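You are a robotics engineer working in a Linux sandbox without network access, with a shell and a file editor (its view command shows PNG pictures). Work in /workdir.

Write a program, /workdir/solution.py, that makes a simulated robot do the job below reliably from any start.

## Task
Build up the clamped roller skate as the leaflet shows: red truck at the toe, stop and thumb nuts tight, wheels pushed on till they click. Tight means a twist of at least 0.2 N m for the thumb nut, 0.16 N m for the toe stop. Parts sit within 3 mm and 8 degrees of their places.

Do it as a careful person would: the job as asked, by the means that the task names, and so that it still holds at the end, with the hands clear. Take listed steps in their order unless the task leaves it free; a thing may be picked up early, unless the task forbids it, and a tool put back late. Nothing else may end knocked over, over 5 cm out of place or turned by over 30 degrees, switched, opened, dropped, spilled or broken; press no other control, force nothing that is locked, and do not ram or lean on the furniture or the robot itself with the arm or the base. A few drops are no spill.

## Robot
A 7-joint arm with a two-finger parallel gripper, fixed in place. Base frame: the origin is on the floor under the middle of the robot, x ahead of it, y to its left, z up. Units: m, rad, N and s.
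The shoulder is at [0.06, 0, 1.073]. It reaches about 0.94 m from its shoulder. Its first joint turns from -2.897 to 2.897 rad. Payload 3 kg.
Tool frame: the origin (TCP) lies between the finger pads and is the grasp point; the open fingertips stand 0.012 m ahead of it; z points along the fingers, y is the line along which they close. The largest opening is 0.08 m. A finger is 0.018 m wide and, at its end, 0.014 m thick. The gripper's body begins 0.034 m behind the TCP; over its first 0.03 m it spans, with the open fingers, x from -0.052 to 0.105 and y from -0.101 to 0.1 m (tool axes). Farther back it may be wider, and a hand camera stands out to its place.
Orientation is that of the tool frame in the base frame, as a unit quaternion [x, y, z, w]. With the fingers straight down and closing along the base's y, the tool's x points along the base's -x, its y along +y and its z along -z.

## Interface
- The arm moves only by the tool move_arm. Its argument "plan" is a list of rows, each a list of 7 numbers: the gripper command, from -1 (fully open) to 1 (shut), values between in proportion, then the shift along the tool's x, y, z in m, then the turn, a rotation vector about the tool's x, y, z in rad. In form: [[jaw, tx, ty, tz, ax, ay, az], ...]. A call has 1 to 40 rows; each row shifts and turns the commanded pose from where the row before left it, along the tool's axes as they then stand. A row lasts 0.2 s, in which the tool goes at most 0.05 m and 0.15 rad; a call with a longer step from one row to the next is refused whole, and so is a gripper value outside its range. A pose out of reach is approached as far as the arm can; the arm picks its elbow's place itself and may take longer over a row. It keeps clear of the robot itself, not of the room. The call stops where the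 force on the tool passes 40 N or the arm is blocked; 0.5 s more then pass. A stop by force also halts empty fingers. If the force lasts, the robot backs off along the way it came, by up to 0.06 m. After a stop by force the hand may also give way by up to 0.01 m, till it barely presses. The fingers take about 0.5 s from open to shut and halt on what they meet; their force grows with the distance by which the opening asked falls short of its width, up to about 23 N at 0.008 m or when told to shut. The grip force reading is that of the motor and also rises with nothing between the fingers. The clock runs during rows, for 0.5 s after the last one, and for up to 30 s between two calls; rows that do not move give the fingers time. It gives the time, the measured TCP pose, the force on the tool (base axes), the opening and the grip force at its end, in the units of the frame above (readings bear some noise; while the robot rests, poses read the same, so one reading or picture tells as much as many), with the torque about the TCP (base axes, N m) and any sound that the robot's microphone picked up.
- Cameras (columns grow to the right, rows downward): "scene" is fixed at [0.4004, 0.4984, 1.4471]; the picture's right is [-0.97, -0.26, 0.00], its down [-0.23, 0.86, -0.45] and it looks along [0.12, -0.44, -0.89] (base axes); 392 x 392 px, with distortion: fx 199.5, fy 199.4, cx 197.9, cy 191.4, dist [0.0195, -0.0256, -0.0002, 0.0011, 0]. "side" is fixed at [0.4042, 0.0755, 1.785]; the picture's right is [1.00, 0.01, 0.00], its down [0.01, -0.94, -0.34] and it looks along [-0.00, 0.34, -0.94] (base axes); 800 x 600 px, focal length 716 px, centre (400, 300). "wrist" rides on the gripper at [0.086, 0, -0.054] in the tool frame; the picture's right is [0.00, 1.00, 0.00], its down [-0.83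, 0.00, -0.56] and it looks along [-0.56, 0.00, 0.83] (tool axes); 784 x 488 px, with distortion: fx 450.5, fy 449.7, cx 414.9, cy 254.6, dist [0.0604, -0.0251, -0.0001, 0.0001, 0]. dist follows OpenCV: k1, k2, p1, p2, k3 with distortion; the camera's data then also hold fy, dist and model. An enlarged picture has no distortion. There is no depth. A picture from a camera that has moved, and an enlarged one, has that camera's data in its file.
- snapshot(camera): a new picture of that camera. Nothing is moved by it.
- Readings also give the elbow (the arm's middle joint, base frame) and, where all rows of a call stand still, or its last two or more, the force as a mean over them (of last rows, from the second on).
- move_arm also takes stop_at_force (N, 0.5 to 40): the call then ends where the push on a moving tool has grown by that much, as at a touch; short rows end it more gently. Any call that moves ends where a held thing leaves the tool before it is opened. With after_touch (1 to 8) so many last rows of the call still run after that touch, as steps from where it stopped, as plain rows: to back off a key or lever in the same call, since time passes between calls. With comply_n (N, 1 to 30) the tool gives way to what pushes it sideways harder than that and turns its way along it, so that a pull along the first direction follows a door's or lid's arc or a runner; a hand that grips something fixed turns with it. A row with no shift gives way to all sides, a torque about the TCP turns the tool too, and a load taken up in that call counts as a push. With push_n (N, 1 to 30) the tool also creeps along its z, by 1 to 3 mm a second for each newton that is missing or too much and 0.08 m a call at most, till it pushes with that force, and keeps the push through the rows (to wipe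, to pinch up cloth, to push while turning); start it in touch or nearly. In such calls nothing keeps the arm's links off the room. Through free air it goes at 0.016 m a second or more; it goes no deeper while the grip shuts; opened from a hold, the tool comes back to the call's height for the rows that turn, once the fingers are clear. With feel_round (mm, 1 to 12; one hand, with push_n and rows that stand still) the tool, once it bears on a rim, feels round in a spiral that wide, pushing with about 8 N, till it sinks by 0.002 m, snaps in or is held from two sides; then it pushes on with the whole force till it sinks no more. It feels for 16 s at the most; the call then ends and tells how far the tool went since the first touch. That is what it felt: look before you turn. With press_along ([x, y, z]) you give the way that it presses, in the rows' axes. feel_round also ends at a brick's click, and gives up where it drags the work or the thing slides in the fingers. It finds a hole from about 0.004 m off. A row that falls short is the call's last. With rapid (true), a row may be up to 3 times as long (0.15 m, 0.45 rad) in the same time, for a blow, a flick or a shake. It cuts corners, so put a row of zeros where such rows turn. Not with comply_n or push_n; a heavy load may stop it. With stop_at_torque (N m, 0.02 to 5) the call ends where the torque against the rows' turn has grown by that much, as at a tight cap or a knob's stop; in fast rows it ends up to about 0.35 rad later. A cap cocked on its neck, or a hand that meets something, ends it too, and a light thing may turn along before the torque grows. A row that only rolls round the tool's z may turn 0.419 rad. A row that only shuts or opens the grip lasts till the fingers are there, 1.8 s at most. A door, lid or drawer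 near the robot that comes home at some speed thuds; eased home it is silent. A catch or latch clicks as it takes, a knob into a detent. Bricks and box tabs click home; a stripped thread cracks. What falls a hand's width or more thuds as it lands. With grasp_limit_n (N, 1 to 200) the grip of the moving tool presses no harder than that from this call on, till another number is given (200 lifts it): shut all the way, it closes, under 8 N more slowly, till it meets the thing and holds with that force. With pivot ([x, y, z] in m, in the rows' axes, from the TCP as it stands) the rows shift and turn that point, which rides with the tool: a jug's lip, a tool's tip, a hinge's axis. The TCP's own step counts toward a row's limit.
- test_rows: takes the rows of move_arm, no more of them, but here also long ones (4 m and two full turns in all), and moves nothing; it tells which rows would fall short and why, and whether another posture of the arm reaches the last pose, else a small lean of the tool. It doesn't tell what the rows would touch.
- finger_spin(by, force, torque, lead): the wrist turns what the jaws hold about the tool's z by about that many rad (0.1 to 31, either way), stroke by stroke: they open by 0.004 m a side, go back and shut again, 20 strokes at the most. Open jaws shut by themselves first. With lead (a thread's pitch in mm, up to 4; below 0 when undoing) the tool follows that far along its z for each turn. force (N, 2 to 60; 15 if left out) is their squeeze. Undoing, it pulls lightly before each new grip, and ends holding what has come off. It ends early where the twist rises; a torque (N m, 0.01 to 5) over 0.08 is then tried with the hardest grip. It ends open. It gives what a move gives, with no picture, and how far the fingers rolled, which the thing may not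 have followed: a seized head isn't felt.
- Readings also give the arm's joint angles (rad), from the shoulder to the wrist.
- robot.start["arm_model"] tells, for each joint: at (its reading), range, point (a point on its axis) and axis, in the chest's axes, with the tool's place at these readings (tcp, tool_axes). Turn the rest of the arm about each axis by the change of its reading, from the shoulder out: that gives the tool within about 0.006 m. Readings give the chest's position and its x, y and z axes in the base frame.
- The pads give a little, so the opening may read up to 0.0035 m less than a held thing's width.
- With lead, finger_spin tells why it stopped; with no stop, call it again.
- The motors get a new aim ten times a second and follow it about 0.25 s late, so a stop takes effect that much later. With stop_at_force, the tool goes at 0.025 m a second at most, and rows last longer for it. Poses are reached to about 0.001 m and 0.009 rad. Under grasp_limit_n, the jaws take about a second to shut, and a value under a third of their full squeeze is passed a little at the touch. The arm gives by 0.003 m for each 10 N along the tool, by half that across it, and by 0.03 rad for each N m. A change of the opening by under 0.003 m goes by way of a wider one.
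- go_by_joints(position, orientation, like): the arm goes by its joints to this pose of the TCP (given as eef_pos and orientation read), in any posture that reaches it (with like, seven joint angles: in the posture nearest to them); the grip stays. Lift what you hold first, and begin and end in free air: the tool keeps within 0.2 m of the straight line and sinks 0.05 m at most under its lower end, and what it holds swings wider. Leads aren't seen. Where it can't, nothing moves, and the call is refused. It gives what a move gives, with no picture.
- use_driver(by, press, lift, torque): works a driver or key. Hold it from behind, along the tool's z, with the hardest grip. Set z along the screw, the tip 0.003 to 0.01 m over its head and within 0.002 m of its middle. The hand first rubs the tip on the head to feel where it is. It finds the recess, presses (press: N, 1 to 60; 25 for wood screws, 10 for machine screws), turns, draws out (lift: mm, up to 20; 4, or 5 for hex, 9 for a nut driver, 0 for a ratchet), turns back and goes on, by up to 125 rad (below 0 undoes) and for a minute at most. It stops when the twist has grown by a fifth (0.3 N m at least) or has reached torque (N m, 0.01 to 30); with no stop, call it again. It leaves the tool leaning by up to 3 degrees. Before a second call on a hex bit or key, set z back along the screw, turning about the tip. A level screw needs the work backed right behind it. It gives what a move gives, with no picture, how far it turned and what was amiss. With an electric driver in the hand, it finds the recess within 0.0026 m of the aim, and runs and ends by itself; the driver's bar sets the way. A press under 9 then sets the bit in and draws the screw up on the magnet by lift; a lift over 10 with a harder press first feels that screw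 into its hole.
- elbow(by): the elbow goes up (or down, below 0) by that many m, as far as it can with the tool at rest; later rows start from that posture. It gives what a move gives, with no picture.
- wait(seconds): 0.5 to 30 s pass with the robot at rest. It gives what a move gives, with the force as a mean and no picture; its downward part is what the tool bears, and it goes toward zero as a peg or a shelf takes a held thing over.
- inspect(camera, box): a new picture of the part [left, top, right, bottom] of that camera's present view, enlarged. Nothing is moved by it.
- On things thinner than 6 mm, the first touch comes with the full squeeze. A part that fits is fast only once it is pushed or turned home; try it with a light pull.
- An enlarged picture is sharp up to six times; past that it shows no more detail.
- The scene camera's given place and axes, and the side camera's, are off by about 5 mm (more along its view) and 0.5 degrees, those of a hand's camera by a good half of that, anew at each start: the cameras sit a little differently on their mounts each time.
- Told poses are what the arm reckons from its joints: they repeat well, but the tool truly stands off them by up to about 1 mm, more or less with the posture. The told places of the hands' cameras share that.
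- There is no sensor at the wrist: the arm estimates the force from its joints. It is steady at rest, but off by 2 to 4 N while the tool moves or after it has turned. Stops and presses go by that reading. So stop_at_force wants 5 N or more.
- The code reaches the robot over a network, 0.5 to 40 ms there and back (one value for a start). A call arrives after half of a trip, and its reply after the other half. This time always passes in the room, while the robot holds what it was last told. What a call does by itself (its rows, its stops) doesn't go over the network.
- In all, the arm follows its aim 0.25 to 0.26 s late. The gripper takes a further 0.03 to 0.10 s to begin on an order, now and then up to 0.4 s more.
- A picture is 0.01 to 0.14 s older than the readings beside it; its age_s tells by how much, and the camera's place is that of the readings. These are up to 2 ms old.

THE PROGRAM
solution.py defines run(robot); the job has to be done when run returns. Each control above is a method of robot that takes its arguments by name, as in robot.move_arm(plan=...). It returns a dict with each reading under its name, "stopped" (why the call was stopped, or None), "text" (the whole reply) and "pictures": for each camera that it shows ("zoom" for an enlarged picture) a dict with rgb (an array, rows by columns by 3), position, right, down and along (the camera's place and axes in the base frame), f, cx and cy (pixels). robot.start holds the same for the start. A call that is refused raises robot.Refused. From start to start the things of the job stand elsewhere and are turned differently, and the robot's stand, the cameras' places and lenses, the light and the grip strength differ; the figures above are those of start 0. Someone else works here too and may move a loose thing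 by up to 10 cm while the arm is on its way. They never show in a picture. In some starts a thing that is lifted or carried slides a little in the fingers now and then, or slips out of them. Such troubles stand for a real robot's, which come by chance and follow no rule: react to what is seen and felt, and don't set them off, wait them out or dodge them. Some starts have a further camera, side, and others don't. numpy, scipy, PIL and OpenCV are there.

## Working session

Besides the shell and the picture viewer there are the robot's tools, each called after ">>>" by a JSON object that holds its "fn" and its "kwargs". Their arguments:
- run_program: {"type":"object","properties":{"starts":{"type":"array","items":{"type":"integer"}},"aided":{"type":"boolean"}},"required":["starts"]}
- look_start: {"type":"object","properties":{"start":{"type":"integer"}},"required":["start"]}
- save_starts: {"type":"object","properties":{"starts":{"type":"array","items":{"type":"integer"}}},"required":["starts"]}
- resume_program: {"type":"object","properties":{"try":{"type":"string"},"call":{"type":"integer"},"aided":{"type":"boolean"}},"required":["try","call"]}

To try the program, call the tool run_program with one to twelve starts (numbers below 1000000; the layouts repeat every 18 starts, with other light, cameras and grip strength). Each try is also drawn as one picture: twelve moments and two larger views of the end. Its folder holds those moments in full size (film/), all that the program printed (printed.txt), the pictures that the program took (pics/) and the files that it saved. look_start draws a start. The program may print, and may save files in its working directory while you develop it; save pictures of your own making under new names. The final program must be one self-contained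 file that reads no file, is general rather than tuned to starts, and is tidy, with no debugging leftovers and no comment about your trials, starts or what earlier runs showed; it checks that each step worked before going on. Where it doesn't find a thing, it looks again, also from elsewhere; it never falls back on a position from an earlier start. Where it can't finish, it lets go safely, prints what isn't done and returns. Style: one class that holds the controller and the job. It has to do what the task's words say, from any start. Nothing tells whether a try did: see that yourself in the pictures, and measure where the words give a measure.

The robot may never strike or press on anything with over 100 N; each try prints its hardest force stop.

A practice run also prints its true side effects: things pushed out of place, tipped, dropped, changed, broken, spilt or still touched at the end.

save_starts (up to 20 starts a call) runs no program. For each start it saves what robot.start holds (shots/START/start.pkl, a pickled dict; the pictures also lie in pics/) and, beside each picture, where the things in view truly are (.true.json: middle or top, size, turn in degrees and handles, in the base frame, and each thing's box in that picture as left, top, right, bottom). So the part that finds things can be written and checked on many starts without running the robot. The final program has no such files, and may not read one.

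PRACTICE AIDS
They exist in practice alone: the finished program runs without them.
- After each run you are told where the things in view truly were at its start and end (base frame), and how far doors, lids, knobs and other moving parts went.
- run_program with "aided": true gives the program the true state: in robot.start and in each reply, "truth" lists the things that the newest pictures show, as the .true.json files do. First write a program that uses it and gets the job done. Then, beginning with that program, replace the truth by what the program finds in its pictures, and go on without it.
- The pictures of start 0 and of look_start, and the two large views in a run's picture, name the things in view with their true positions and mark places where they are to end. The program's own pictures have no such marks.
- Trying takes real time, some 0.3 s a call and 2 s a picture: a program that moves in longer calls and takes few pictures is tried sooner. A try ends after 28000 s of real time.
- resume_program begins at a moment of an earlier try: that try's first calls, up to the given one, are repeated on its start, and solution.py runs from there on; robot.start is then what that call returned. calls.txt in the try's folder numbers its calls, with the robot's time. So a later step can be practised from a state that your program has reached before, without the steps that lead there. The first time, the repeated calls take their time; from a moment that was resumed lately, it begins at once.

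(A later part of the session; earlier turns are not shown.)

View /workdir/runs/037_start10814/film.png

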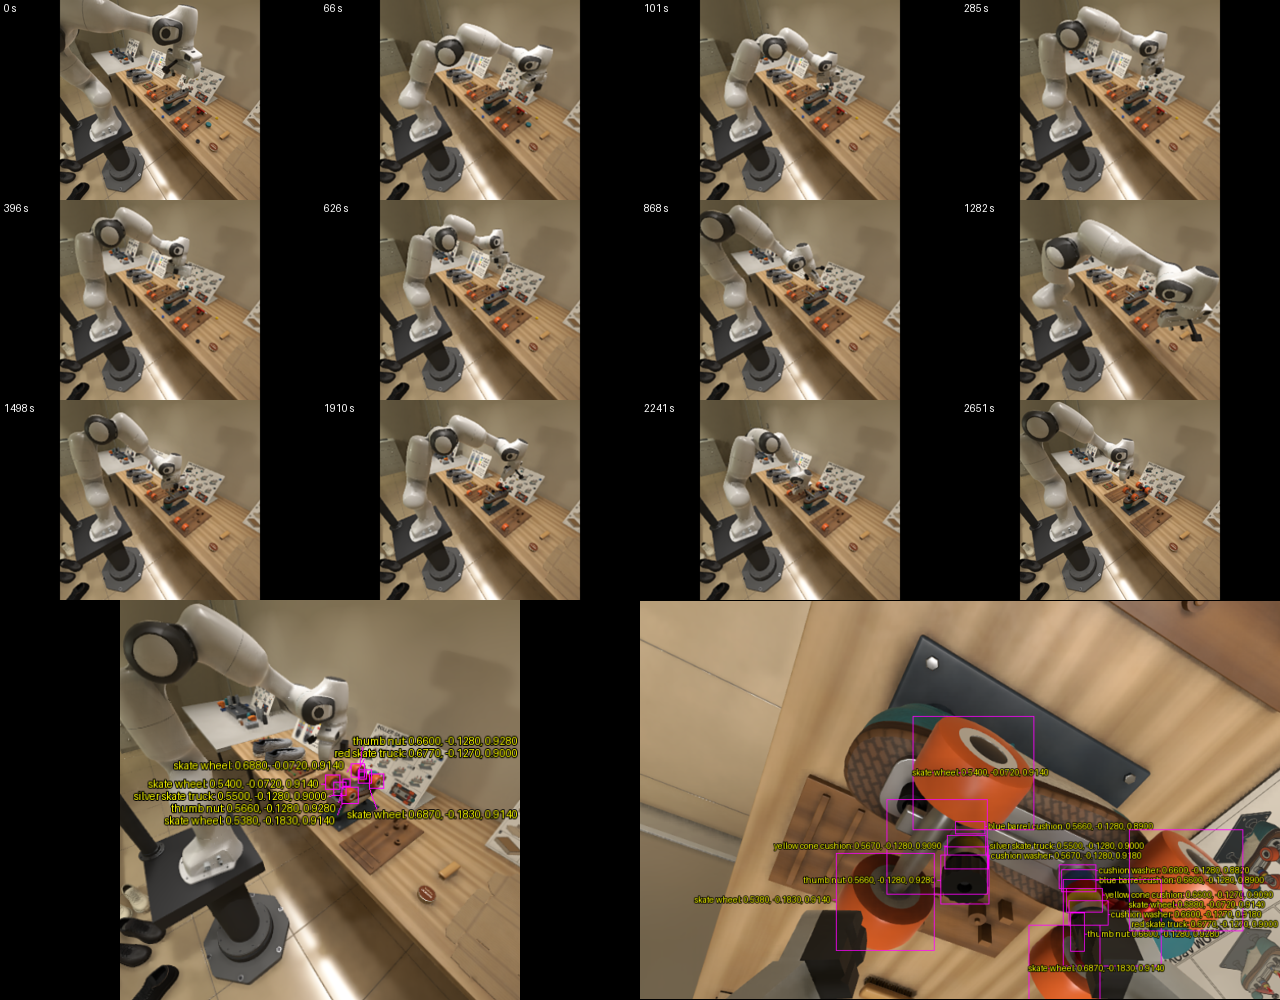

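View /workdir/runs/037_start10815/film.png

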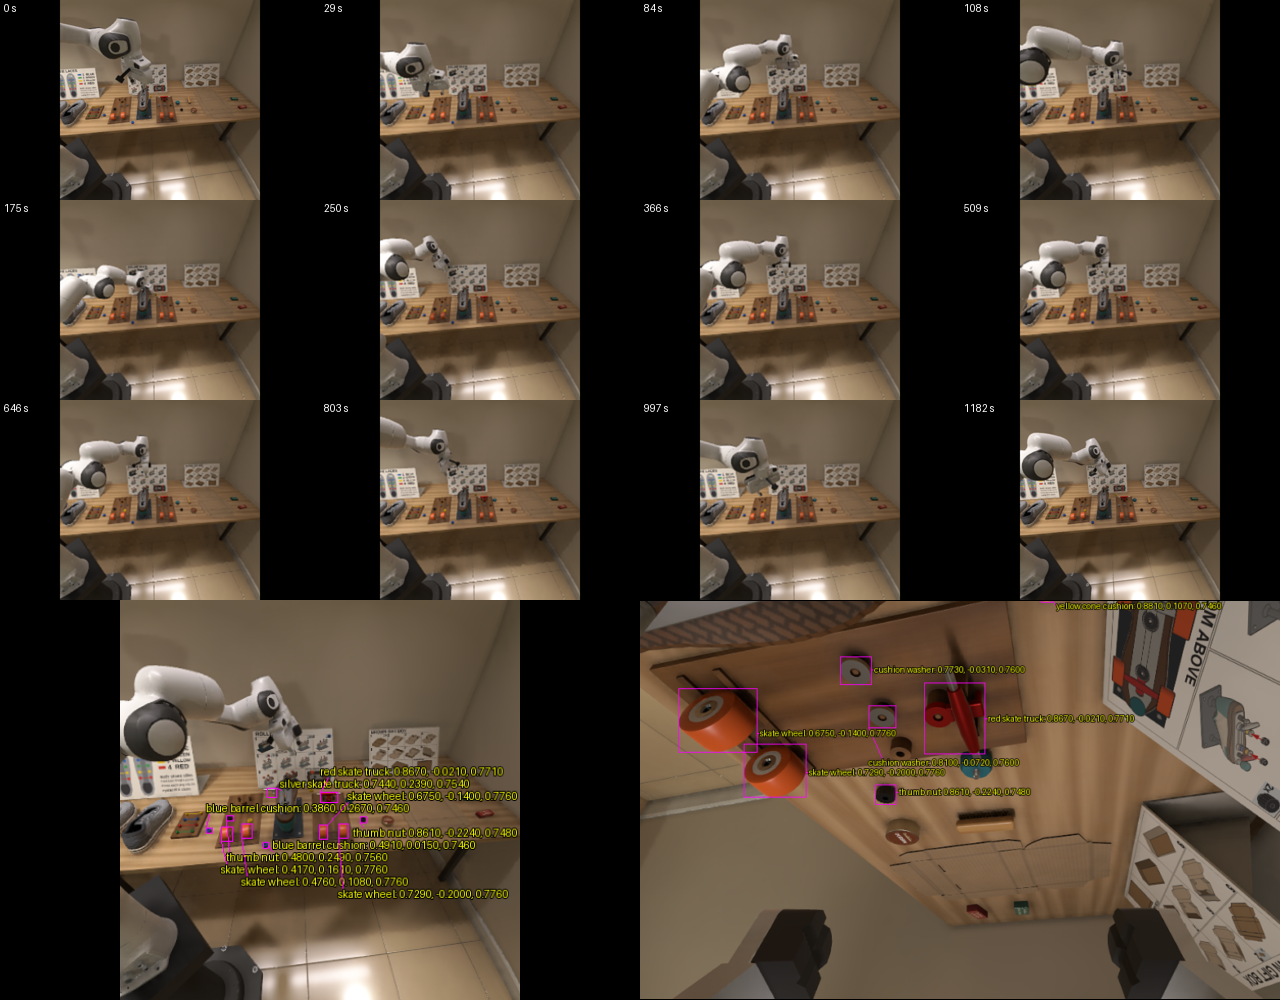

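```bash
cd /workdir && cat src/6_job.py
```

```text
# ---------------------------------------------------------------------------------------- the job

# Where the hand stands over the skate to look the bench over (m, and its yaw in degrees).
OUTLOOKS = [(-0.15, 0, 0.2, 0), (-0.16, -0.15, 0.18, 0), (-0.16, 0.15, 0.18, 0), (0, -0.13, 0.15, 90),
            (0.04, 0.09, 0.2, 90), (0, 0.13, 0.15, -90), (0.04, -0.09, 0.2, -90)]
TRIES = 8
CUBE = np.array(list(product((-1, 1), repeat=3)))


def leaflet_steps():
    """The steps in their order. A part ends at T on its host, the skate or an earlier step's part. It goes
    on over the length entry, of which the last drop may be a fall and the last thread is screwed,
    up to the twist tight."""
    def step(name, kind, T, entry, host=None, drop=0, thread=0, tight=0):
        return Record(name=name, kind=KINDS[kind], T=T, entry=entry * MM, host=host, drop=drop * MM,
                      thread=thread * MM, tight=tight, part=None)

    steps = [step('toe stop', 'toe stop', pose(np.array([BOSS, 0, BOSS_TOP - 12]) * MM), 12, thread=9, tight=0.16)]
    for kinds, height, how in ((['washer'] * 2, 10.3, dict(drop=35)), (['blue cushion'] * 2, 14.3, dict(drop=30)),
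                               (['red truck', 'silver truck'], 26.3, {}), (['yellow cushion'] * 2, 33.3, dict(drop=18)),
                               (['washer'] * 2, 45.3, dict(drop=5)), (['thumb nut'] * 2, 49.3, dict(thread=8.5, tight=0.2))):
        for kind, end, turn in zip(kinds, ('toe', 'heel'), (0, np.pi)):
            T = turned(Z * turn) @ pose(np.array([KINGPIN, 0, height]) * MM)
            steps.append(step(f'{kind} at the {end}', kind, T, PIN_TOP - height, **how))
    for truck, side in product([truck for truck in steps if truck.kind.shape is TRUCK], (1, -1)):
        T = frame(np.array([27, 40 * side, 18]) * MM, Y * side)
        steps.append(step(f'wheel on the {truck.kind.name}', 'wheel', T, 21, truck))
    return steps


def of_kind(parts, kind):
    return [part for part in parts if part.kind is kind]


class SkateBuilder:
    """The controller and the job. Whatever goes wrong raises RuntimeError, and the step is tried again."""

    def __init__(self, robot):
        start = robot.start
        self.robot, self.arm, self.jaw, self.correction, self.clicked = robot, make_arm(start), -1.0, np.eye(4), False
        self.note(start)
        self.lens = make_view(start['pictures']['wrist'], self.correction, self.tool, self.gap)
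        self.mount = inv(self.tool) @ self.lens.told
        self.steps, self.dice = leaflet_steps(), np.random.default_rng(0)
        self.skate = self.floor = self.boards = self.gains = self.held = None
        self.tall, self.flat, self.loose, self.first_views = [], [], [], []
        self.doubts, self.failed_grips, self.way_back = [], [], []

    # ------------------------------------------------------------------------------ the controller

    def note(self, reply):
        """Keeps the readings of a reply, and tells whether its call ran to the end."""
        self.reply, self.gap, heard = reply, reply['finger_gap'], reply.get('heard') or ''
        self.clicked = 'snap' in heard or self.clicked and 'pop' not in heard
        self.tool = self.aim = pose(reply['eef_pos'], Rotation.from_quat(reply['orientation']).as_rotvec())
        return not reply['stopped']

    def move(self, *route, step=20 * MM, **options):
        """Moves the tool in straight legs through the poses, and tells whether nothing stopped it.
        Where the last move left the arm pressing on something, the legs begin at that move's aim."""
        rows, pressing = [], length(self.aim[:3, 3] - self.tool[:3, 3]) > 2 * MM
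        for A, B in zip([self.aim if pressing else self.tool, *route], route):
            shift, turn = B[:3, 3] - A[:3, 3], rotvec_of(inv(A) @ B)
            n = int(max(length(shift) / step, length(turn) / 0.08)) + 1
            rows += [np.r_[self.jaw, shift / n @ (A @ turned(turn * k / n))[:3, :3], turn / n].tolist() for k in range(n)]
        if not all(self.note(self.robot.move_arm(plan=rows[k:k + 40], **options)) for k in range(0, len(rows), 40)):
            return False
        self.aim = route[-1]
        return True

    def follow(self, *route, **options):
        if not self.move(*route, **options):
            raise RuntimeError(self.reply['stopped'])

    def settle(self, T):
        """Works the tool to T as exactly as the arm allows."""
        for _ in range(3):
            if length(T[:3, 3] - self.tool[:3, 3]) > 0.4 * MM or length(rotvec_of(inv(self.tool) @ T)) > 0.012:
                self.follow(T)

    def hop(self, T, then=None):
        """Goes by the joints to T, in a posture that also suits the pose then."""
        q = posture_for(self.arm, T, None if then is None else posture_for(self.arm, then))
        if q is None:
            return False
        try:
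            done = self.note(self.robot.go_by_joints(
                position=T[:3, 3].tolist(), orientation=Rotation.from_matrix(T[:3, :3]).as_quat().tolist(), like=q.tolist()))
        except self.robot.Refused:
            return False
        if not done:
            raise RuntimeError(self.reply['stopped'])
        return True

    def hop_round(self, T, then=None):
        """Goes to T, if need be by way of an upright pose higher up, and tells whether it got there."""
        if self.hop(T, then):
            return True
        for share in (0.5, 0.9, 0.1):
            place = T[:3, 3] * share + self.tool[:3, 3] * (1 - share)
            x, y, _ = place - self.arm.shoulder
            if self.hop(hand_down(place - 0.15 * np.array([x, y, -0.5]), math.atan2(y, x))) and self.hop(T, then):
                return True
        return False

    def travel(self, T, then=None):
        if not self.hop_round(T, then):
            raise RuntimeError('the arm cannot get there')

    def open_to(self, gap):
        self.jaw = float(np.clip(1 - gap / 0.04, -1, 1))
        self.note(self.robot.move_arm(plan=[[self.jaw, 0, 0, 0, 0, 0, 0]], grasp_limit_n=200))

    def look(self, points=None):
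        """A view of the wrist camera, enlarged round the points if there are any."""
        if points is None:
            picture = self.robot.snapshot(camera='wrist')['pictures']['wrist']
        else:
            self.lens.T = self.tool @ self.mount @ self.correction
            uv = project(self.lens, points)
            low = (uv.min(0) - 8).clip(0, self.lens.size - 40)
            high = np.clip(uv.max(0) + 8, low + 40, self.lens.size)
            picture = self.robot.inspect(camera='wrist', box=[int(v) for v in (*low, *high)])['pictures']['zoom']
        return make_view(picture, self.correction, self.tool, self.gap)

    # --------------------------------------------------------------------------------- looking round

    def find_skate(self, least):
        """Finds the skate, and calibrates the camera on it and on the pads, till the fit scores at least that."""
        for reach, yaw in product((0.42, 0.55, 0.3), (0.45, -0.4, 1.3, -1.2)):
            if not self.hop(hand_down(heading(yaw) * reach + Z * 1.15, yaw)):
                continue
            view = self.look()
            self.correction = pose(shift_by_pads(view))
            view.T = view.told @ self.correction
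            where = pose(heading(yaw) * (reach + 0.2) + Z * PLATE_HEIGHT)
            poses = search_flat([view], OUTLINE, where, 0.33, np.arange(0, 360, 3) * DEG, 3 * MM)
            fits = [guess(T @ pose(Z * z * MM), 5, (0, 0, 3)) for T in poses[:2] for z in (-4, 1, 6)]
            fit = best_fit(SKATE, fits, [view], [6, 4, 3, 2])
            if fit.score > 0.36 and self.measure_skate(fit.T) > least:
                return
        raise RuntimeError('the skate was not found')

    def measure_skate(self, rough):
        """Measures the skate and the camera from several sides, and gives the score of the fit."""
        views, pads, yaw = [], [], np.arctan2(rough[1, 0], rough[0, 0])
        for turn, slant, far in ((0, 0, 0.3), (90, 0, 0.22), (90, 21, 0.28), (-90, -34, 0.22), (-90, 6, 0.22)):
            if self.hop(aimed(self.mount, apply(rough, Z * 20 * MM), yaw + turn * DEG, slant * DEG, far)):
                views.append(self.look(apply(rough, SKATE.corners)))
                pads = pads or [self.look(apply(self.tool, lines.reshape(-1, 3))) for lines in np.split(PAD_LINES, 2)]
        if len(views) < 3:
            return 0
        T = search_flat(views, OUTLINE, rough, 0.03, np.arange(-8, 9) * DEG, 1.5 * MM)[0]
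        T = best_fit(SKATE, [guess(T @ pose(Z * z * MM), 5, (0, 0, 3)) for z in (-6, -2, 2)], views, [4, 3, 2]).T
        self.skate, self.correction = calibrate(views + pads, T, self.correction)
        self.floor = self.skate[2, 3] + TABLE * MM
        return best_fit(SKATE, [guess(self.skate, 0, 0)], views, [1.5]).score

    def fitted(self):
        return [step.part for step in self.steps if step.part]

    def screens(self, but=None):
        """What may hide a part from the camera."""
        return self.tall + [(part.kind.shape, part.T) for part in self.fitted() + self.loose if part is not but]

    def room(self, but=None, places=(), later=()):
        return make_room([*self.flat, *self.screens(but), *later], self.floor, self.skate[2, 3] + TRAVEL, places)

    def look_round(self, outlooks):
        return [self.look() for x, y, z, yaw in outlooks if self.hop(self.skate @ hand_down((x, y, z), yaw * DEG))]

    def survey(self):
        """Looks over the whole bench and finds the parts that are not fitted yet. If some are missing, it
        looks again from elsewhere, and also seeks them on the skate and its base, where the view has changed."""
        self.open_to(0.08)
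        views = self.look_round(OUTLOOKS)
        if len(views) < 3:
            raise RuntimeError('the bench cannot be looked over')
        if not self.boards:
            self.first_views, self.gains = views, white_balance(views)
            *self.boards, leaflet = (fit.T for fit in find_furniture(views, self.skate))
            self.tall = [(BOOT, self.skate), (SKATE, self.skate), (LEAFLET, leaflet)]
            self.flat = [(BASE, self.skate), (STOP_HOLDER, self.boards[1]), *product((BOARD, TRUCK_STAND), self.boards),
                         *product([WASHER_STAND], homes_of(WASHER, self.boards))]
        before, self.loose = self.loose, []
        off_base = [1 - silhouette(view, [(BASE, self.skate)]) for view in views]
        for kind in KINDS.values():
            known = [part.T for part in of_kind(before, kind)] or homes_of(kind.shape, self.boards)
            self.seek(kind, views, self.floor, off_base if kind.colour in ('black', 'metal') else [1] * len(views), known)
        if any(map(self.lacks, KINDS.values())):
            changes = list(map(change_of, views, self.first_views))
            views = views + self.look_round(OUTLOOKS + self.dice.uniform(-1, 1, (len(OUTLOOKS), 4)) * (0.08, 0.15, 0, 50))
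            for kind in KINDS.values():
                self.seek(kind, views, self.floor, changes)
                self.seek(kind, views, self.skate[2, 3] - 2 * MM, changes)
                self.seek(kind, views, self.floor, [1] * len(views))

    def lacks(self, kind):
        return sum(part.score > kind.sure for part in of_kind(self.fitted() + self.loose, kind)) < kind.count

    def seek(self, kind, views, level, hints, known=()):
        """Seeks the missing parts of a kind at that level, where the views' hints allow."""
        if self.lacks(kind):
            found, count = of_kind(self.loose, kind), kind.count - len(of_kind(self.fitted(), kind))
            self.loose = [part for part in self.loose if part.kind is not kind]
            screens, size = self.screens(), min(kind.shape.radius, 32 * MM)
            masks = [mask_of(kind, view, self.gains, screens, level + 5 * MM) for view in views]
            plane = pose(Z * (level + 0.8 * size - self.skate[2, 3])) @ self.skate
            spots = spots_of(views, [mask * hint for mask, hint in zip(masks, hints)], plane, size)
            spots = [spot for spot in spots if length(spot - self.arm.shoulder) < self.arm.span + 0.25]
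            self.loose += find_parts(kind, count, views, masks, screens, level, found, known, spots[:count + 4], self.trust)

    def trust(self, place):
        """How much a sighting counts: less far from the skate, and where a close look has found nothing."""
        far = length(place - self.skate[:3, 3]) > 0.49
        return 0.67 ** (far + sum(length(place - at) < 0.02 for at in self.doubts))

    def study(self, part, screens, reach=np.zeros(3)):
        """Two enlarged views, from different sides, of a part and of where it would be if shifted by reach."""
        shape, views, eyes = part.kind.shape, [], []
        points, box = apply(part.T, shape.skin[::len(shape.skin) // 20]), middle_of(part) + CUBE * (shape.radius + 4 * MM)
        room = Record(travel=self.skate[2, 3] + TRAVEL)
        while len(views) < 2:
            plan = plan_view(self.arm, room, self.mount, screens, points, self.tool, eyes)
            if plan is None or len(eyes) > 6:
                raise RuntimeError(f'no view of the {part.kind.name} was found')
            eyes.append(plan.eye)
            if self.hop_round(plan.T):
                views.append(self.look(np.vstack([box, middle_of(part) + reach])))
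        return views

    def locate(self, part):
        """Measures a loose part closely."""
        screens = self.screens(part)
        self.doubts.append(middle_of(part))
        views = self.study(part, screens)
        masks = [mask_of(part.kind, view, self.gains, screens, middle_of(part)[2]) for view in views]
        fit = fit_part(part.kind, middle_of(part), views, masks, screens, self.floor, [part.T])
        self.log('locate', views, part.kind.shape, fit, inv(part.T) @ fit.T)
        if fit.score < 0.28 or fit.colour < 0.4:
            raise RuntimeError(f'the {part.kind.name} is no longer where it was')
        self.doubts = [at for at in self.doubts if length(at - middle_of(part)) > 0.02]
        part.T = right_way_round(part.kind, fit.T, views, part.T)

    def examine(self, step):
        """Looks for the step's part on its seat, and tells whether it is in its place."""
        goal, screens = self.goal_of(step), self.screens(step.part)
        views = self.study(make_part(step.kind, goal), screens, goal[:3, 2] * step.entry)
        masks = [mask_of(step.kind, view, self.gains, [], 0) for view in views]
        fit = fit_on_seat(step.kind, goal, step.entry, views, masks, screens)
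        off = inv(goal) @ fit.T
        self.log('check', views, step.kind.shape, fit, off)
        step.part = make_part(step.kind, fit.T) if fit.score > 0.27 and fit.colour > 0.35 else None
        turn = length(rotvec_of(off)) if step.kind.shape is TRUCK else angle(off[:3, 2], Z)
        rise = 0 if step.host else 1.5 * MM
        return bool(step.part) and abs(off[2, 3] - rise) < 3 * MM and length(off[:2, 3]) < 4 * MM and turn < 7 * DEG
< truncated lines 258-360 >
...               self.follow(self.way_back[0], step=5 * MM, stop_at_force=20)
        raise RuntimeError(f'the {part.kind.name} does not go on')

    def enter(self, T, move, drop):
        """Guides the held part over the mouth of its seat and on toward T. Tells whether it went on."""
        seat, shape = move.seat, move.part.kind.shape

        def at(way):
            return pose(seat.off * way) @ T

        def way_left():
            self.check_hold()
            return (self.tool[:3, 3] - T[:3, 3]) @ seat.off

        self.follow(at(seat.entry + 7 * MM), step=10 * MM)
        self.settle(at(seat.entry + 2.5 * MM))
        self.way_back.insert(0, at(seat.entry + 7 * MM))
        self.clicked = False
        caught = max(drop + 1.5 * MM, seat.entry - 3 * MM)
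        self.move(at(max(drop - MM, seat.entry - 7 * MM)), step=1.2 * MM, stop_at_force=10)
        if way_left() > caught and seat.host:
            self.log('blocked', way_left(), seat.entry)
            self.move(self.tool)
            self.note(self.robot.move_arm(plan=[[self.jaw, 0, 0, 0, 0, 0, 0]] * 5, push_n=8, feel_round=4,
                                          press_along=(-seat.off @ self.tool[:3, :3]).tolist()))
            self.log('felt', way_left(), length((at(way_left()) - self.tool)[:3, 3]))
            if way_left() > caught or length((at(way_left()) - self.tool)[:3, 3]) > 5 * MM:
                return False
        if way_left() > drop + MM or MM < drop - way_left() and drop > 0:
            self.move(pose(seat.off * (drop + 0.3 * MM - way_left())) @ self.tool, step=3 * MM, stop_at_force=12)
        self.log('entered', way_left(), drop)
        if not seat.host or seat.entry < 5 * MM:
            return True
        if shape is WHEEL:
            return self.push_home(seat.off, way_left())
        return way_left() < max(seat.drop, drop) + 2.5 * MM and self.give(self.tool[:3, 1], 6) < 3.3 * MM

    def check_hold(self):
        if self.gap < self.held.grip.width - 6 * MM or 'left the tool' in (self.reply['stopped'] or ''):
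            raise RuntimeError(f'the {self.held.part.kind.name} has slipped out')

    def give(self, way, force):
        """How far the held part gives way, out of 5 mm, to a light push in that direction."""
        self.move(self.tool)
        home = self.tool
        self.move(pose(way * 5 * MM) @ home, step=1.5 * MM, stop_at_force=force)
        self.check_hold()
        gave = (self.tool - home)[:3, 3] @ way
        self.log('gave', gave)
        self.move(home)
        return gave

    def push_home(self, off, left):
        """Pushes the held wheel along its axle, and tells whether it has clicked, or else bears a light pull."""
        start = self.tool
        for force in (18, 30):
            self.move(pose(-off * (left + force * 0.7 * MM)) @ start, step=1.5 * MM, stop_at_force=force)
            self.check_hold()
            home = left + (self.tool - start)[:3, 3] @ off < 3 * MM
            self.log('push', left + (self.tool - start)[:3, 3] @ off, self.clicked)
            if home and self.clicked:
                return True
        return home and self.give(off, 6) < 1.5 * MM

    def release(self):
        """Stops pressing, opens the fingers a little, and draws the hand back."""
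        self.move(self.tool)
        self.open_to(self.gap + 10 * MM)
        self.held = None
        self.retreat()

    def retreat(self):
        """Goes back to the height of travel by the way that the hand came."""
        way = [T for T in self.way_back if T[2, 3] > self.tool[2, 3] - 4 * MM]
        if way:
            self.follow(way[0], step=8 * MM, stop_at_force=20)
        if way[1:]:
            self.follow(*way[1:])
        self.way_back = []

    def park(self, move):
        """Lays the held part down at a free place."""
        self.put(move)
        self.loose.append(move.part)
        self.way_back.insert(0, self.tool @ BACK_OFF)
        self.release()

    def way_out(self, part):
        """A free way along the bench to a place where the part can easily be gripped, or None."""
        room, solid, middle = self.room(part), solid_of(part.kind.shape), middle_of(part)
        ways = [heading(yaw * DEG) * far * MM for yaw, far in product(range(0, 360, 10), (60, 95))]
        for way in sorted(ways, key=lambda way: length(middle + way - self.arm.shoulder) + length(way) / 2):
            moved = make_part(part.kind, pose(way) @ part.T)
            free = all(clearances(room, pose(Z * 5 * MM) @ T, solid).min() > 3 * MM for T in between(part.T, moved.T, 10 * MM)[1:])
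            if free and apply(inv(self.skate), middle + way)[0] > -0.14 and self.plan(moved, self.free_seats(moved)[:1], 6):
                return way
        return None

    def draw_out(self, part):
        """Draws a part that no grip reaches into the open, with the stem of a loose truck hooked into its hole."""
        trucks, hole = [other for other in self.loose if other.kind.shape is TRUCK], middle_of(part)
        way = self.way_out(part) if trucks and part.kind.width < 30 * MM and abs(part.T[2, 2]) > 0.95 else None
        if way is None:
            return
        truck = min(trucks, key=lambda truck: length(middle_of(truck) - hole - way))
        self.loose = [other for other in self.loose if other is not part]
        room = self.room(truck, [hole, hole + way])
        hooks = [plan_hook(self.arm, room, truck.kind, end, side, hole, way) for end, side in product((90, -90), (1, -1))]
        self.log('hooks', *(str(round(hook.cost, 1)) for hook in hooks))
        self.loose.append(part)
        hook, move = self.fetch_hook(truck, sorted((hook for hook in hooks if hook.cost < 6), key=lambda hook: hook.cost))
        self.put(move)
        T = hook.goal @ inv(move.grip.held)
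        self.follow(pose(HOVER) @ T, step=5 * MM, stop_at_force=12)
        self.settle(pose(HOVER) @ T)
        self.move(T, step=1.5 * MM, stop_at_force=8)
        self.log('hooked', (self.tool - T)[2, 3])
        self.move(pose(way) @ self.tool, step=5 * MM, stop_at_force=12)
        part.T = pose(way) @ part.T
        self.let_go()
        self.locate(part)

    def fetch_hook(self, truck, hooks):
        """Picks the truck up for one of the hooks, if need be after laying it down where such a grip has room."""
        for _ in range(4 * bool(hooks)):
            self.locate(truck)
            for hook in hooks:
                move = self.plan(truck, [hook.seat], 20, grips=hook.grips)
                if move:
                    self.pick(move)
                    return hook, move
            self.shift(truck, self.free_seats(truck, [hook.grip for hook in hooks]))
        raise RuntimeError(f'the {truck.kind.name} cannot serve as a hook')

    def shift(self, part, seats):
        """Lays a loose part on one of the seats, and tells whether there was a way to."""
        move = self.plan(part, seats)
        if move:
            self.pick(move)
            self.park(move)
        return bool(move)

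    def free_up(self, part):
        """Moves a loose neighbour away that keeps all grips off the part, or else draws the part out."""
        everything = sorted(self.loose, key=lambda other: length(middle_of(other) - middle_of(part)))
        near = [other for other in everything[1:] if length(middle_of(other) - middle_of(part)) < 0.15]
        self.loose = [part] + everything[len(near) + 1:]
        helps = near and self.plan(part, self.free_seats(part))
        self.loose = everything
        for other in near if helps else []:
            self.locate(other)
            if self.shift(other, self.free_seats(other, away_from=[part])):
                return
        self.doubts.append(middle_of(part))
        self.draw_out(part)

    def fetch(self, kind, seat):
        """Picks up a part of that kind in a grip that suits the seat, and returns the move.
        A part that cannot go there directly is laid down elsewhere first."""
        for n in range(5):
            parts = sorted(of_kind(self.loose, kind), key=lambda part: length(middle_of(part) - seat.poses[0][:3, 3])
                           + any(length(middle_of(part) - at) < 0.02 for at in self.doubts))
            if not parts:
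                raise RuntimeError(f'no {kind.name} was found')
            if not parts[0].lead.any():
                self.locate(parts[0])
            move = self.best_move(parts[0], seat, easy=3.5 + 2 * n)
            if move is None:
                self.free_up(parts[0])
                raise RuntimeError(f'no grip on the {kind.name} was found')
            self.pick(move)
            if move.seat is seat:
                return move
            self.park(move)
        raise RuntimeError(f'the {kind.name} cannot be brought to its place')

    def let_go(self):
        """Lays down what the hand still holds, and leaves the hand open at the height of travel."""
        move = self.held
        for seat in self.free_seats(move.part) + [None] if move else []:
            try:
                if self.held and self.gap > move.grip.width - 6 * MM:
                    self.lay_down(move, seat)
            except RuntimeError as trouble:
                print(f'laying down the {move.part.kind.name}: {trouble}')
        if self.held:
            self.release()
        self.retreat()

    def lay_down(self, move, seat):
        """Lays the held part on the seat if there is a way to. Without a seat it goes back where it was taken."""
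        self.retreat()
        if seat:
            move.seat, move.put = seat, plan_set(self.arm, self.room(), move.part.kind.shape, move.grip, seat, self.tool)
            if move.put:
                self.park(move)
        else:
            self.travel(move.route[-1], move.T)
            self.way_back = move.route[1:]
            self.move(*move.route[::-1], step=4 * MM, stop_at_force=8)
            self.release()

    # ------------------------------------------------------------------------------------- the steps

    def goal_of(self, step):
        return (step.host.part.T if step.host else self.skate) @ step.T

    def seat_of(self, step):
        host = step.host.part if step.host else Record(kind=Record(shape=SKATE), T=self.skate)
        return make_seat(self.goal_of(step) @ pose(Z * step.thread), step.entry - step.thread, host, step.drop,
                         step.kind.shape is not TRUCK)

    def prepare(self, again):
        """Finds everything, and moves parts away from the skate that would be out of reach once others are fitted."""
        if not self.boards:
            self.find_skate(0.35 if again else 0.5)
        self.survey()
        for part in list(self.loose):
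            if abs(apply(inv(self.skate), middle_of(part))[1]) < 0.13 and part.kind.shape is not WHEEL:
                last = max(k for k, step in enumerate(self.steps) if step.kind is part.kind)
                later = [(step.kind.shape, self.goal_of(step)) for step in self.steps[:last]]
                move = self.best_move(part, self.seat_of(self.steps[last]), later)
                if not move or not move.seat.host:
                    self.locate(part)
                    if not self.shift(part, self.free_seats(part)):
                        self.draw_out(part)

    def install(self, step, again):
        """Does a step, or what an earlier try has left undone of it."""
        placed = again and self.examine(step)
        if again:
            self.survey()
        if not placed and not (step.thread and step.part):
            self.bring(step)
        if step.thread:
            self.screw_down(step)
        if not self.examine(step):
            raise RuntimeError(f'the {step.kind.name} is not in its place')

    def bring(self, step):
        """Sets a part on its seat. One that is caught on the way there is taken off and set anew."""
        if step.host:
            self.measure_host(step.host.part)
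        seat = self.seat_of(step)
        if step.part:
            part, step.part = step.part, None
            x, y, way = apply(inv(seat.poses[0]), part.T[:3, 3])
            part.lead = seat.off * (step.entry + 4 * MM - way) * (math.hypot(x, y) < 5 * MM)
            self.loose.append(part)
        move = self.fetch(step.kind, seat)
        self.put(move)
        step.part = move.part
        self.release()

    def measure_host(self, part):
        """Measures how a fitted truck stands now."""
        screens = self.screens(part)
        fit = best_fit(TRUCK, [guess(part.T, 1, 2)], self.study(part, screens), [2.5, 2, 1.5, 1, 1], screens)
        if fit.score > 0.27:
            part.T = fit.T

    def screw_down(self, step):
        """Turns a part that stands on its thread until it is tight, with a margin."""
        goal = self.goal_of(step)
        left, place = np.clip((step.part.T - goal)[2, 3], 0, step.thread), apply(goal, Z * (step.kind.band[1] + MM))
        toward = place - self.arm.shoulder
        end = hand_down(place, np.arctan2(toward[1], toward[0]) + 45 * DEG)
        self.travel(raised(self.room(), end), end)
        self.way_back = [self.tool]
        self.open_to(step.kind.width + 16 * MM)
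        self.follow(pose(Z * (left + 20 * MM)) @ end, step=15 * MM)
        self.follow(pose(Z * left) @ end, step=4 * MM, stop_at_force=14)
        for n in range(8):
            way = left - 3 * n * MM
            self.settle(frame(place + Z * max(way, 2.5 * MM), -Z, self.tool[:3, 0]))
            turning = self.note(self.robot.finger_spin(by=15, force=25 if way > 0 else 60, torque=1.5 * step.tight, lead=1.25))
            self.log('spun', (self.tool[:3, 3] - place) * 1000, self.gap, self.reply['text'][-330:])
            self.way_back = [raised(self.room(), self.tool)]
            if not turning:
                break
        why = self.reply['stopped'] or 'it keeps turning'
        self.open_to(step.kind.width + 16 * MM)
        self.retreat()
        slipped_at = re.search(r'([\d.]+) N m', why)
        if 'torque' not in why and not (slipped_at and float(slipped_at[1]) > 1.15 * step.tight):
            raise RuntimeError(f'the {step.kind.name} is not tight: {why}')

    def attempt(self, name, action):
        """Tries an action, which is told whether it was tried before, and tells whether it got done."""
        for n in range(TRIES):
            try:
                self.let_go()
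                action(n > 0)
                return True
            except (RuntimeError, self.robot.Refused) as trouble:
                print(f'{name}: {trouble}')
                self.log('!!', trouble)
        return False

    def build(self):
        self.attempt('looking round', self.prepare)
        left = list(self.steps)
        while left and self.boards and self.attempt(left[0].name, lambda again: self.install(left[0], again)):
            left.pop(0)
        self.attempt('letting go', lambda again: None)
        print('Not done: ' + ', '.join(step.name for step in left) if left else 'The skate is built up.')


def run(robot):
    SkateBuilder(robot).build()
```

```bash
cd /workdir && wc -l runs/037_start10814/calls.txt && grep -n "44 N\|40 N" runs/037_start10814/calls.txt | cut -c1-250; head -5 runs/037_start10814/calls.txt | cut -c1-300; ls runs/037_start10814/pics | wc -l; ls runs/037_start10814
```

```text
1212 runs/037_start10814/calls.txt
1 2.1 s go_by_joints
2 2.1 s snapshot
3 6.1 s go_by_joints
4 6.1 s snapshot
5 9.2 s go_by_joints
620
calls.txt
film
film.png
pics
printed.txt
solution.py
```

```bash
cd /workdir && sed -n 256,362p src/6_job.py
```

```text
        rise = 0 if step.host else 1.5 * MM
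        return bool(step.part) and abs(off[2, 3] - rise) < 3 * MM and length(off[:2, 3]) < 4 * MM and turn < 7 * DEG

    # ------------------------------------------------------------------------------- moving a part

    def plan(self, part, seats, bound=14, later=(), grips=None):
        """A move that takes the part to one of the seats at less than that cost, or None.
        A later seat is only preferred where it is far easier."""
        room, move = self.room(part, [middle_of(part), seats[0].poses[0][:3, 3], seats[0].poses[-1][:3, 3]], later), None
        for seat in seats:
            if bound > 0:
                move = plan_move(self.arm, room, part, seat, self.tool, self.failed_grips, bound, grips) or move
                bound = move.cost - 5 if move else bound
        return move

    def free_seats(self, part, next_grips=(), away_from=()):
        """Seats on the boards on which the part can be laid down."""
        places = [apply(board, place) for board in self.boards for place in block([-42], (-40, 0, 40), [0])]
        places = [place for place in places if length(place - middle_of(part)) > 0.03
                  and all(length(place - middle_of(other)) > 0.15 for other in away_from)]
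        return resting_seats(self.arm, self.room(part), part, places, next_grips)

    def best_move(self, part, seat, later=(), easy=3.5):
        """The move to the seat, as it will be once the later parts are fitted, or a much easier one to a free place."""
        move = self.plan(part, [seat], later=later)
        if move and move.cost < easy:
            return move
        return self.plan(part, self.free_seats(part), move.cost - 1.5 if move else 14) or move

    def pick(self, move):
        """Grips the part and lifts it to the height of travel."""
        part, route = move.part, move.route
        shape = part.kind.shape
        way = [T for A, B in zip(route, route[1:]) for T in between(A, B, 4 * MM)]
        near = next(T for T in way if T[2, 3] > move.T[2, 3] + shape.radius + 25 * MM)
        low, high = [T for T in route if T[2, 3] < near[2, 3]], [T for T in route if T[2, 3] > near[2, 3]]
        self.failed_grips.append(move.T)
        self.travel(route[-1], move.T)
        self.open_to(move.gap)
        self.way_back = high
        self.follow(*high[::-1], near, step=15 * MM)
        view, screens = self.look(middle_of(part) + CUBE * (shape.radius + 4 * MM)), self.screens(part)
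        fit = best_fit(shape, [guess(part.T, (2, 2, 0.7), 2, about=shape.centre)], [view], [3, 2, 1.5, 1, 1], screens)
        shift = pose((apply(fit.T, shape.centre) - middle_of(part)) * (fit.seen > 25))
        self.log('pregrasp', view, shape, fit, shift)
        if fit.seen > 25 and fit.score < 0.25 or length(shift[:3, 3]) > 5 * MM:
            raise RuntimeError(f'the {part.kind.name} is no longer where it was')
        low = [shift @ T for T in low]
        self.way_back = [*low[1:], near, *high]
        if self.move(*low[::-1], step=4 * MM, stop_at_force=12):
            self.settle(low[0])
        elif length((self.tool - low[0])[:3, 3]) > 4 * MM:
            self.log('short', length((self.tool - low[0])[:3, 3]))
            raise RuntimeError(f'the way to the {part.kind.name} is blocked')
        self.open_to(0)
        if not -5 * MM < self.gap - move.grip.width < 2 * MM:
            self.log('missed', self.gap)
            self.open_to(move.gap)
            raise RuntimeError(f'the grip missed the {part.kind.name}')
        self.held, part.lead = move, np.zeros(3)
        self.loose = [other for other in self.loose if other is not part]
        self.follow(*low[1:], near, step=6 * MM, stop_at_force=20)
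        self.follow(*high)
        self.failed_grips.pop()
        self.way_back = []

    def measure_grip(self, move):
        """Measures the part in the fingers and the thing that it goes on. Gives how far that thing is off."""
        kind, host, T = move.part.kind, move.seat.host, self.tool @ move.grip.held
        view = self.look(np.vstack([apply(T, kind.shape.corners), apply(self.tool @ PAD, CUBE * 12 * MM),
                                    move.seat.poses[0][:3, 3] + CUBE * 22 * MM * bool(host)]))
        fit = fit_held(kind, move.grip.held, view)
        self.log('inhand', view, kind.shape, fit, inv(T) @ fit.T)
        if fit.score > (0.33 if kind.shape is TRUCK else 0.25):
            move.grip.held = inv(self.tool) @ (right_way_round(kind, fit.T, [view], T) if kind.shape is WHEEL else fit.T)
        elif host and kind.shape is TRUCK:
            raise RuntimeError(f'the {kind.name} cannot be made out in the fingers')
        if not host:
            return np.eye(4)
        screens, loose = [(kind.shape, fit.T)] + self.screens(host)[2:], host.kind.shape is TRUCK
        fit = best_fit(host.kind.shape, [guess(host.T, (1, 1, 0.4), 1 if loose else 0.2)], [view], [2, 1.5, 1, 0.7], screens)
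        self.log('host', view, host.kind.shape, fit, inv(host.T) @ fit.T)
        return fit.T @ inv(host.T) if fit.score > 0.25 else np.eye(4)

    def put(self, move):
        """Brings the held part to its seat, without letting go."""
        part, put = move.part, move.put
        for _ in range(6):
            if not self.way_back:
                self.travel(put.route[0], put.T)
            self.way_back = put.route[:1]
            if move.seat.host:
                self.follow(pose(Z * 8 * MM) @ put.route[1], step=15 * MM)
            error = self.measure_grip(move)
            T = put.goal @ inv(move.grip.held)
            if length(T[:3, 3] - put.T[:3, 3]) > 2.5 * MM or length(rotvec_of(inv(T) @ put.T)) > 7 * DEG:
                self.retreat()
                put = plan_set(self.arm, self.room(), part.kind.shape, move.grip, move.seat, self.tool)
                if put is None:
                    raise RuntimeError(f'the {part.kind.name} has slid in the fingers')
            elif self.enter(error @ T, move, put.drop):
                part.T = error @ put.goal
                return
            else:
                self.follow(self.way_back[0], step=5 * MM, stop_at_force=20)
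        raise RuntimeError(f'the {part.kind.name} does not go on')
```

```bash
cd /workdir && grep -n "stop" runs/037_start10814/calls.txt | cut -c1-250 | tail -60; tail -5 runs/037_start10814/calls.txt;  ls runs/037_start10814/pics | tail -150 | grep png | tr '\n' ' '; cat dev/s3.py; cat mk.sh final.sh
```

```text
1208 2645.1 s move_arm
1209 2646.3 s go_by_joints
1210 2646.4 s inspect
1211 2651.0 s go_by_joints
1212 2651.0 s inspect
777_zoom.png 779_zoom.png 781_zoom.png 785_wrist.png 787_wrist.png 789_wrist.png 791_wrist.png 793_wrist.png 795_wrist.png 797_wrist.png 799_wrist.png 801_wrist.png 803_wrist.png 805_wrist.png 807_wrist.png 809_wrist.png 811_wrist.png 813_zoom.png 815_zoom.png 817_zoom.png 819_zoom.png 823_zoom.png 834_zoom.png 837_zoom.png 849_zoom.png 851_zoom.png 854_wrist.png 856_wrist.png 858_wrist.png 860_wrist.png 862_wrist.png 864_wrist.png 866_wrist.png 868_wrist.png 870_wrist.png 872_wrist.png 874_wrist.png 876_wrist.png 878_wrist.png 881_zoom.png 883_zoom.png 885_zoom.png 887_zoom.png 891_zoom.png 903_zoom.png 906_zoom.png 918_zoom.png 920_zoom.png 923_wrist.png 925_wrist.png 927_wrist.png 929_wrist.png 931_wrist.png 933_wrist.png 935_wrist.png 938_wrist.png 940_wrist.png 942_wrist.png 944_wrist.png 946_wrist.png 948_wrist.png 950_wrist.png 952_zoom.png 954_zoom.png 956_zoom.png 958_zoom.png 962_zoom.png 972_zoom.png 975_zoom.png 986_zoom.png 989_zoom.png 992_wrist.png 994_wrist.png 996_wrist.png 998_wrist.png from h import *
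import json,re
def pics(run,J):
    out=[]
    for f in sorted(glob.glob(f'/workdir/runs/{run}/pics/*.json'),key=lambda f:int(f.split('/')[-1].split('_')[0]))[:24]:
        n=f.split('/')[-1]
        if n.startswith('000') : continue
        p=json.load(open(f)); p['rgb']=cv2.imread(f[:-4]+'png')[...,::-1]
        told=frame(p['position'],p['along'],p['right']); v=make_view(p,J.correction,told@inv(J.mount),.08); v.name=n[:-5]; out.append(v)
    return out
def first(run):
    fs=sorted(int(re.findall(r'state(\d+)',f)[0]) for f in glob.glob(f'/workdir/runs/{run}/state*.pkl')); return state(run,fs[0])
if __name__=='__main__':
    run=sys.argv[1]; J=first(run); V=[v for v in pics(run,J) if 'zoom' in v.name][:7]
    ims=[]
    for v in V:
        im=draw(v,SKATE,J.skate,.002); 
        for u in project(v,apply(v.tool,along_lines(PAD_LINES,.7*MM)[0])):
            if abs(u).max()<5000: cv2.circle(im,(int(u[0]*16),int(u[1]*16)),20,(255,0,0),-1,cv2.LINE_AA,4)
        ims.append(im)
    ims=ims[:6]
    cv2.imwrite('/workdir/dev/tmp.png',np.vstack([np.hstack(ims[k:k+2]) for k in (0,2,4)])[...,::-1])
#!/bin/bash
cd /workdir; echo "${1:-{\}}" | sed "s,\\\\,," > dev/opt.json; cat src/[1-6]*.py dev/wrap.py > solution.py; python3 -m py_compile solution.py; cat dev/opt.json
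#!/bin/bash
cd /workdir; cat src/[1-6]*.py | grep -v "self\.log(" | python3 -c "
import sys,re
s=sys.stdin.read(); s=re.sub(r'\n{4,}','\n\n\n',s); open('solution.py','w').write(s)"; python3 -m py_compile solution.py; wc -l solution.py
python3 - <<'P'
import ast,re
s=open('/workdir/solution.py').read(); t=ast.parse(s)
names=set()
for n in t.body:
    if isinstance(n,(ast.FunctionDef,ast.ClassDef)): names.add(n.name)
    if isinstance(n,ast.ClassDef): names|={m.name for m in n.body if isinstance(m,ast.FunctionDef)}
    if isinstance(n,ast.Assign): names|={x.id for k in n.targets for x in ast.walk(k) if isinstance(x,ast.Name)}
    if isinstance(n,(ast.Import,ast.ImportFrom)): names|={(a.asname or a.name) for a in n.names}
print('unused:',[n for n in names if len(re.findall(r'\b'+n+r'\b',s))<2 and n not in('run','__init__')])
print('longest line',max(map(len,s.split('\n'))))
P
```

```bash
cd /workdir && sed -n 690,990p runs/037_start10814/calls.txt | awk '{printf "%s:%s:%s  ", $1,$2,$4}' | fold -w 200; ls runs/037_start10814/pics | grep png | sort -n | awk -F_ '$1>640 && $1<790' | tr '\n' ' '
```

```text
690:1640.5:inspect  691:1645.4:go_by_joints  692:1645.4:inspect  693:1647.6:go_by_joints  694:1647.6:inspect  695:1652.5:go_by_joints  696:1652.5:inspect  697:1655.7:go_by_joints  698:1656.6:move_arm 
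 699:1660.2:move_arm  700:1660.2:inspect  701:1664.0:move_arm  702:1664.8:move_arm  703:1665.5:move_arm  704:1666.3:move_arm  705:1667.7:move_arm  706:1670.7:move_arm  707:1673.4:move_arm  708:1675.3:
go_by_joints  709:1677.4:move_arm  710:1677.5:inspect  711:1678.4:move_arm  712:1679.2:move_arm  713:1679.9:move_arm  714:1682.3:move_arm  715:1684.0:move_arm  716:1686.6:move_arm  717:1687.3:move_arm
  718:1689.0:move_arm  719:1690.7:move_arm  720:1692.6:move_arm  721:1695.6:go_by_joints  722:1695.6:inspect  723:1702.8:go_by_joints  724:1702.8:inspect  725:1704.4:go_by_joints  726:1704.5:inspect  
727:1711.3:go_by_joints  728:1711.4:inspect  729:1713.1:move_arm  730:1717.8:go_by_joints  731:1717.8:snapshot  732:1719.3:go_by_joints  733:1719.3:snapshot  734:1721.3:go_by_joints  735:1721.4:snapsh
ot  736:1725.0:go_by_joints  737:1725.0:snapshot  738:1726.4:go_by_joints  739:1726.4:snapshot  740:1731.5:go_by_joints  741:1731.5:snapshot  742:1733.7:go_by_joints  743:1733.7:snapshot  744:1738.6:g
o_by_joints  745:1738.6:snapshot  746:1741.7:go_by_joints  747:1741.8:snapshot  748:1745.2:go_by_joints  749:1745.2:snapshot  750:1749.8:go_by_joints  751:1749.8:snapshot  752:1751.5:go_by_joints  753
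:1751.5:snapshot  754:1755.8:go_by_joints  755:1755.8:snapshot  756:1757.8:go_by_joints  757:1757.8:snapshot  758:1769.2:go_by_joints  759:1769.2:inspect  760:1773.3:go_by_joints  761:1773.3:inspect  
762:1775.4:go_by_joints  763:1775.5:inspect  764:1780.2:go_by_joints  765:1780.2:inspect  766:1783.6:go_by_joints  767:1784.6:move_arm  768:1788.1:move_arm  769:1788.2:inspect  770:1792.0:move_arm  77
1:1792.7:move_arm  772:1794.2:move_arm  773:1797.1:move_arm  774:1799.9:move_arm  775:1805.5:go_by_joints  776:1807.5:move_arm  777:1811.1:move_arm  778:1814.4:go_by_joints  779:1814.4:inspect  780:18
16.0:move_arm  781:1818.1:go_by_joints  782:1818.1:inspect  783:1824.2:move_arm  784:1824.9:move_arm  785:1825.7:move_arm  786:1826.4:move_arm  787:1828.5:move_arm  788:1829.3:move_arm  789:1830.0:mov
e_arm  790:1831.0:move_arm  791:1832.1:move_arm  792:1835.5:move_arm  793:1837.9:go_by_joints  794:1837.9:inspect  795:1844.8:go_by_joints  796:1844.8:inspect  797:1846.2:move_arm  798:1850.9:go_by_jo
ints  799:1850.9:snapshot  800:1853.0:go_by_joints  801:1853.0:snapshot  802:1855.7:go_by_joints  803:1855.7:snapshot  804:1859.4:go_by_joints  805:1859.4:snapshot  806:1861.6:go_by_joints  807:1861.6
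:snapshot  808:1867.5:go_by_joints  809:1867.5:snapshot  810:1869.6:go_by_joints  811:1869.7:snapshot  812:1876.2:go_by_joints  813:1876.3:snapshot  814:1877.7:go_by_joints  815:1877.7:snapshot  816:1
879.9:go_by_joints  817:1879.9:snapshot  818:1883.9:go_by_joints  819:1883.9:snapshot  820:1886.5:go_by_joints  821:1886.5:snapshot  822:1892.6:go_by_joints  823:1892.6:snapshot  824:1910.4:go_by_join
ts  825:1910.4:inspect  826:1914.8:go_by_joints  827:1914.9:inspect  828:1916.8:go_by_joints  829:1916.9:inspect  830:1921.8:go_by_joints  831:1921.8:inspect  832:1925.8:go_by_joints  833:1926.8:move_
arm  834:1930.3:move_arm  835:1930.3:inspect  836:1934.2:move_arm  837:1935.0:move_arm  838:1935.7:move_arm  839:1936.5:move_arm  840:1937.9:move_arm  841:1940.9:move_arm  842:1943.6:move_arm  843:194
6.2:go_by_joints  844:1948.4:move_arm  845:1952.1:move_arm  846:1954.7:go_by_joints  847:1954.8:inspect  848:1956.5:move_arm  849:1958.3:go_by_joints  850:1958.3:inspect  851:1964.2:move_arm  852:1965
.0:move_arm  853:1965.8:move_arm  854:1966.6:move_arm  855:1968.7:move_arm  856:1969.7:move_arm  857:1970.4:move_arm  858:1971.3:move_arm  859:1972.5:move_arm  860:1975.8:move_arm  861:1978.6:go_by_jo
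ints  862:1978.7:inspect  863:1985.9:go_by_joints  864:1985.9:inspect  865:1987.6:move_arm  866:1990.7:go_by_joints  867:1990.8:snapshot  868:1992.8:go_by_joints  869:1992.9:snapshot  870:1995.5:go_by
_joints  871:1995.5:snapshot  872:1999.1:go_by_joints  873:1999.1:snapshot  874:2000.5:go_by_joints  875:2000.5:snapshot  876:2005.6:go_by_joints  877:2005.6:snapshot  878:2007.8:go_by_joints  879:200
7.8:snapshot  880:2016.3:go_by_joints  881:2016.3:snapshot  882:2019.3:go_by_joints  883:2019.3:snapshot  884:2021.7:go_by_joints  885:2021.7:snapshot  886:2025.7:go_by_joints  887:2025.7:snapshot  88
8:2028.7:go_by_joints  889:2028.7:snapshot  890:2033.8:go_by_joints  891:2033.8:snapshot  892:2036.3:go_by_joints  893:2036.3:snapshot  894:2052.8:go_by_joints  895:2052.9:inspect  896:2056.9:go_by_jo
ints  897:2056.9:inspect  898:2058.9:go_by_joints  899:2058.9:inspect  900:2064.7:go_by_joints  901:2064.7:inspect  902:2068.8:go_by_joints  903:2069.8:move_arm  904:2073.3:move_arm  905:2073.4:inspec
t  906:2077.2:move_arm  907:2077.9:move_arm  908:2079.4:move_arm  909:2082.4:move_arm  910:2085.1:move_arm  911:2087.3:go_by_joints  912:2089.3:move_arm  913:2093.8:move_arm  914:2096.2:go_by_joints  
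915:2096.2:inspect  916:2097.8:move_arm  917:2099.5:go_by_joints  918:2099.5:inspect  919:2105.2:move_arm  920:2106.0:move_arm  921:2106.7:move_arm  922:2109.1:move_arm  923:2109.8:move_arm  924:2110.
6:move_arm  925:2111.5:move_arm  926:2112.7:move_arm  927:2116.0:move_arm  928:2118.9:go_by_joints  929:2119.0:inspect  930:2126.2:go_by_joints  931:2126.2:inspect  932:2127.8:move_arm  933:2131.0:go_
by_joints  934:2131.0:snapshot  935:2132.3:go_by_joints  936:2132.3:snapshot  937:2134.2:go_by_joints  938:2134.3:snapshot  939:2137.8:go_by_joints  940:2137.9:snapshot  941:2139.4:go_by_joints  942:2
139.4:snapshot  943:2144.6:go_by_joints  944:2144.6:snapshot  945:2146.0:go_by_joints  946:2146.0:snapshot  947:2155.4:go_by_joints  948:2155.5:snapshot  949:2157.1:go_by_joints  950:2157.1:snapshot  
951:2159.4:go_by_joints  952:2159.4:snapshot  953:2162.8:go_by_joints  954:2162.9:snapshot  955:2164.3:go_by_joints  956:2164.4:snapshot  957:2169.7:go_by_joints  958:2169.7:snapshot  959:2186.5:go_by
_joints  960:2186.5:inspect  961:2190.6:go_by_joints  962:2190.6:inspect  963:2193.2:go_by_joints  964:2193.2:inspect  965:2199.7:go_by_joints  966:2199.8:inspect  967:2204.1:go_by_joints  968:2205.1:
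move_arm  969:2208.6:move_arm  970:2208.7:inspect  971:2212.5:move_arm  972:2214.0:move_arm  973:2216.9:move_arm  974:2219.7:move_arm  975:2221.9:go_by_joints  976:2223.9:move_arm  977:2228.5:move_arm
  978:2231.1:go_by_joints  979:2231.1:inspect  980:2232.8:move_arm  981:2235.5:go_by_joints  982:2235.5:inspect  983:2241.2:move_arm  984:2242.0:move_arm  985:2242.7:move_arm  986:2243.5:move_arm  987
:2245.6:move_arm  988:2246.6:move_arm  989:2247.3:move_arm  990:2248.2:move_arm  645_zoom.png 647_zoom.png 650_wrist.png 652_wrist.png 654_wrist.png 656_wrist.png 658_wrist.png 660_wrist.png 662_wrist.png 664_zoom.png 666_zoom.png 671_zoom.png 677_zoom.png 688_zoom.png 690_zoom.png 694_zoom.png 705_zoom.png 739_zoom.png 741_zoom.png 743_zoom.png 745_zoom.png 747_zoom.png 749_zoom.png 753_zoom.png 763_zoom.png 775_zoom.png 777_zoom.png 779_zoom.png 781_zoom.png 785_wrist.png 787_wrist.png 789_wrist.png 
```

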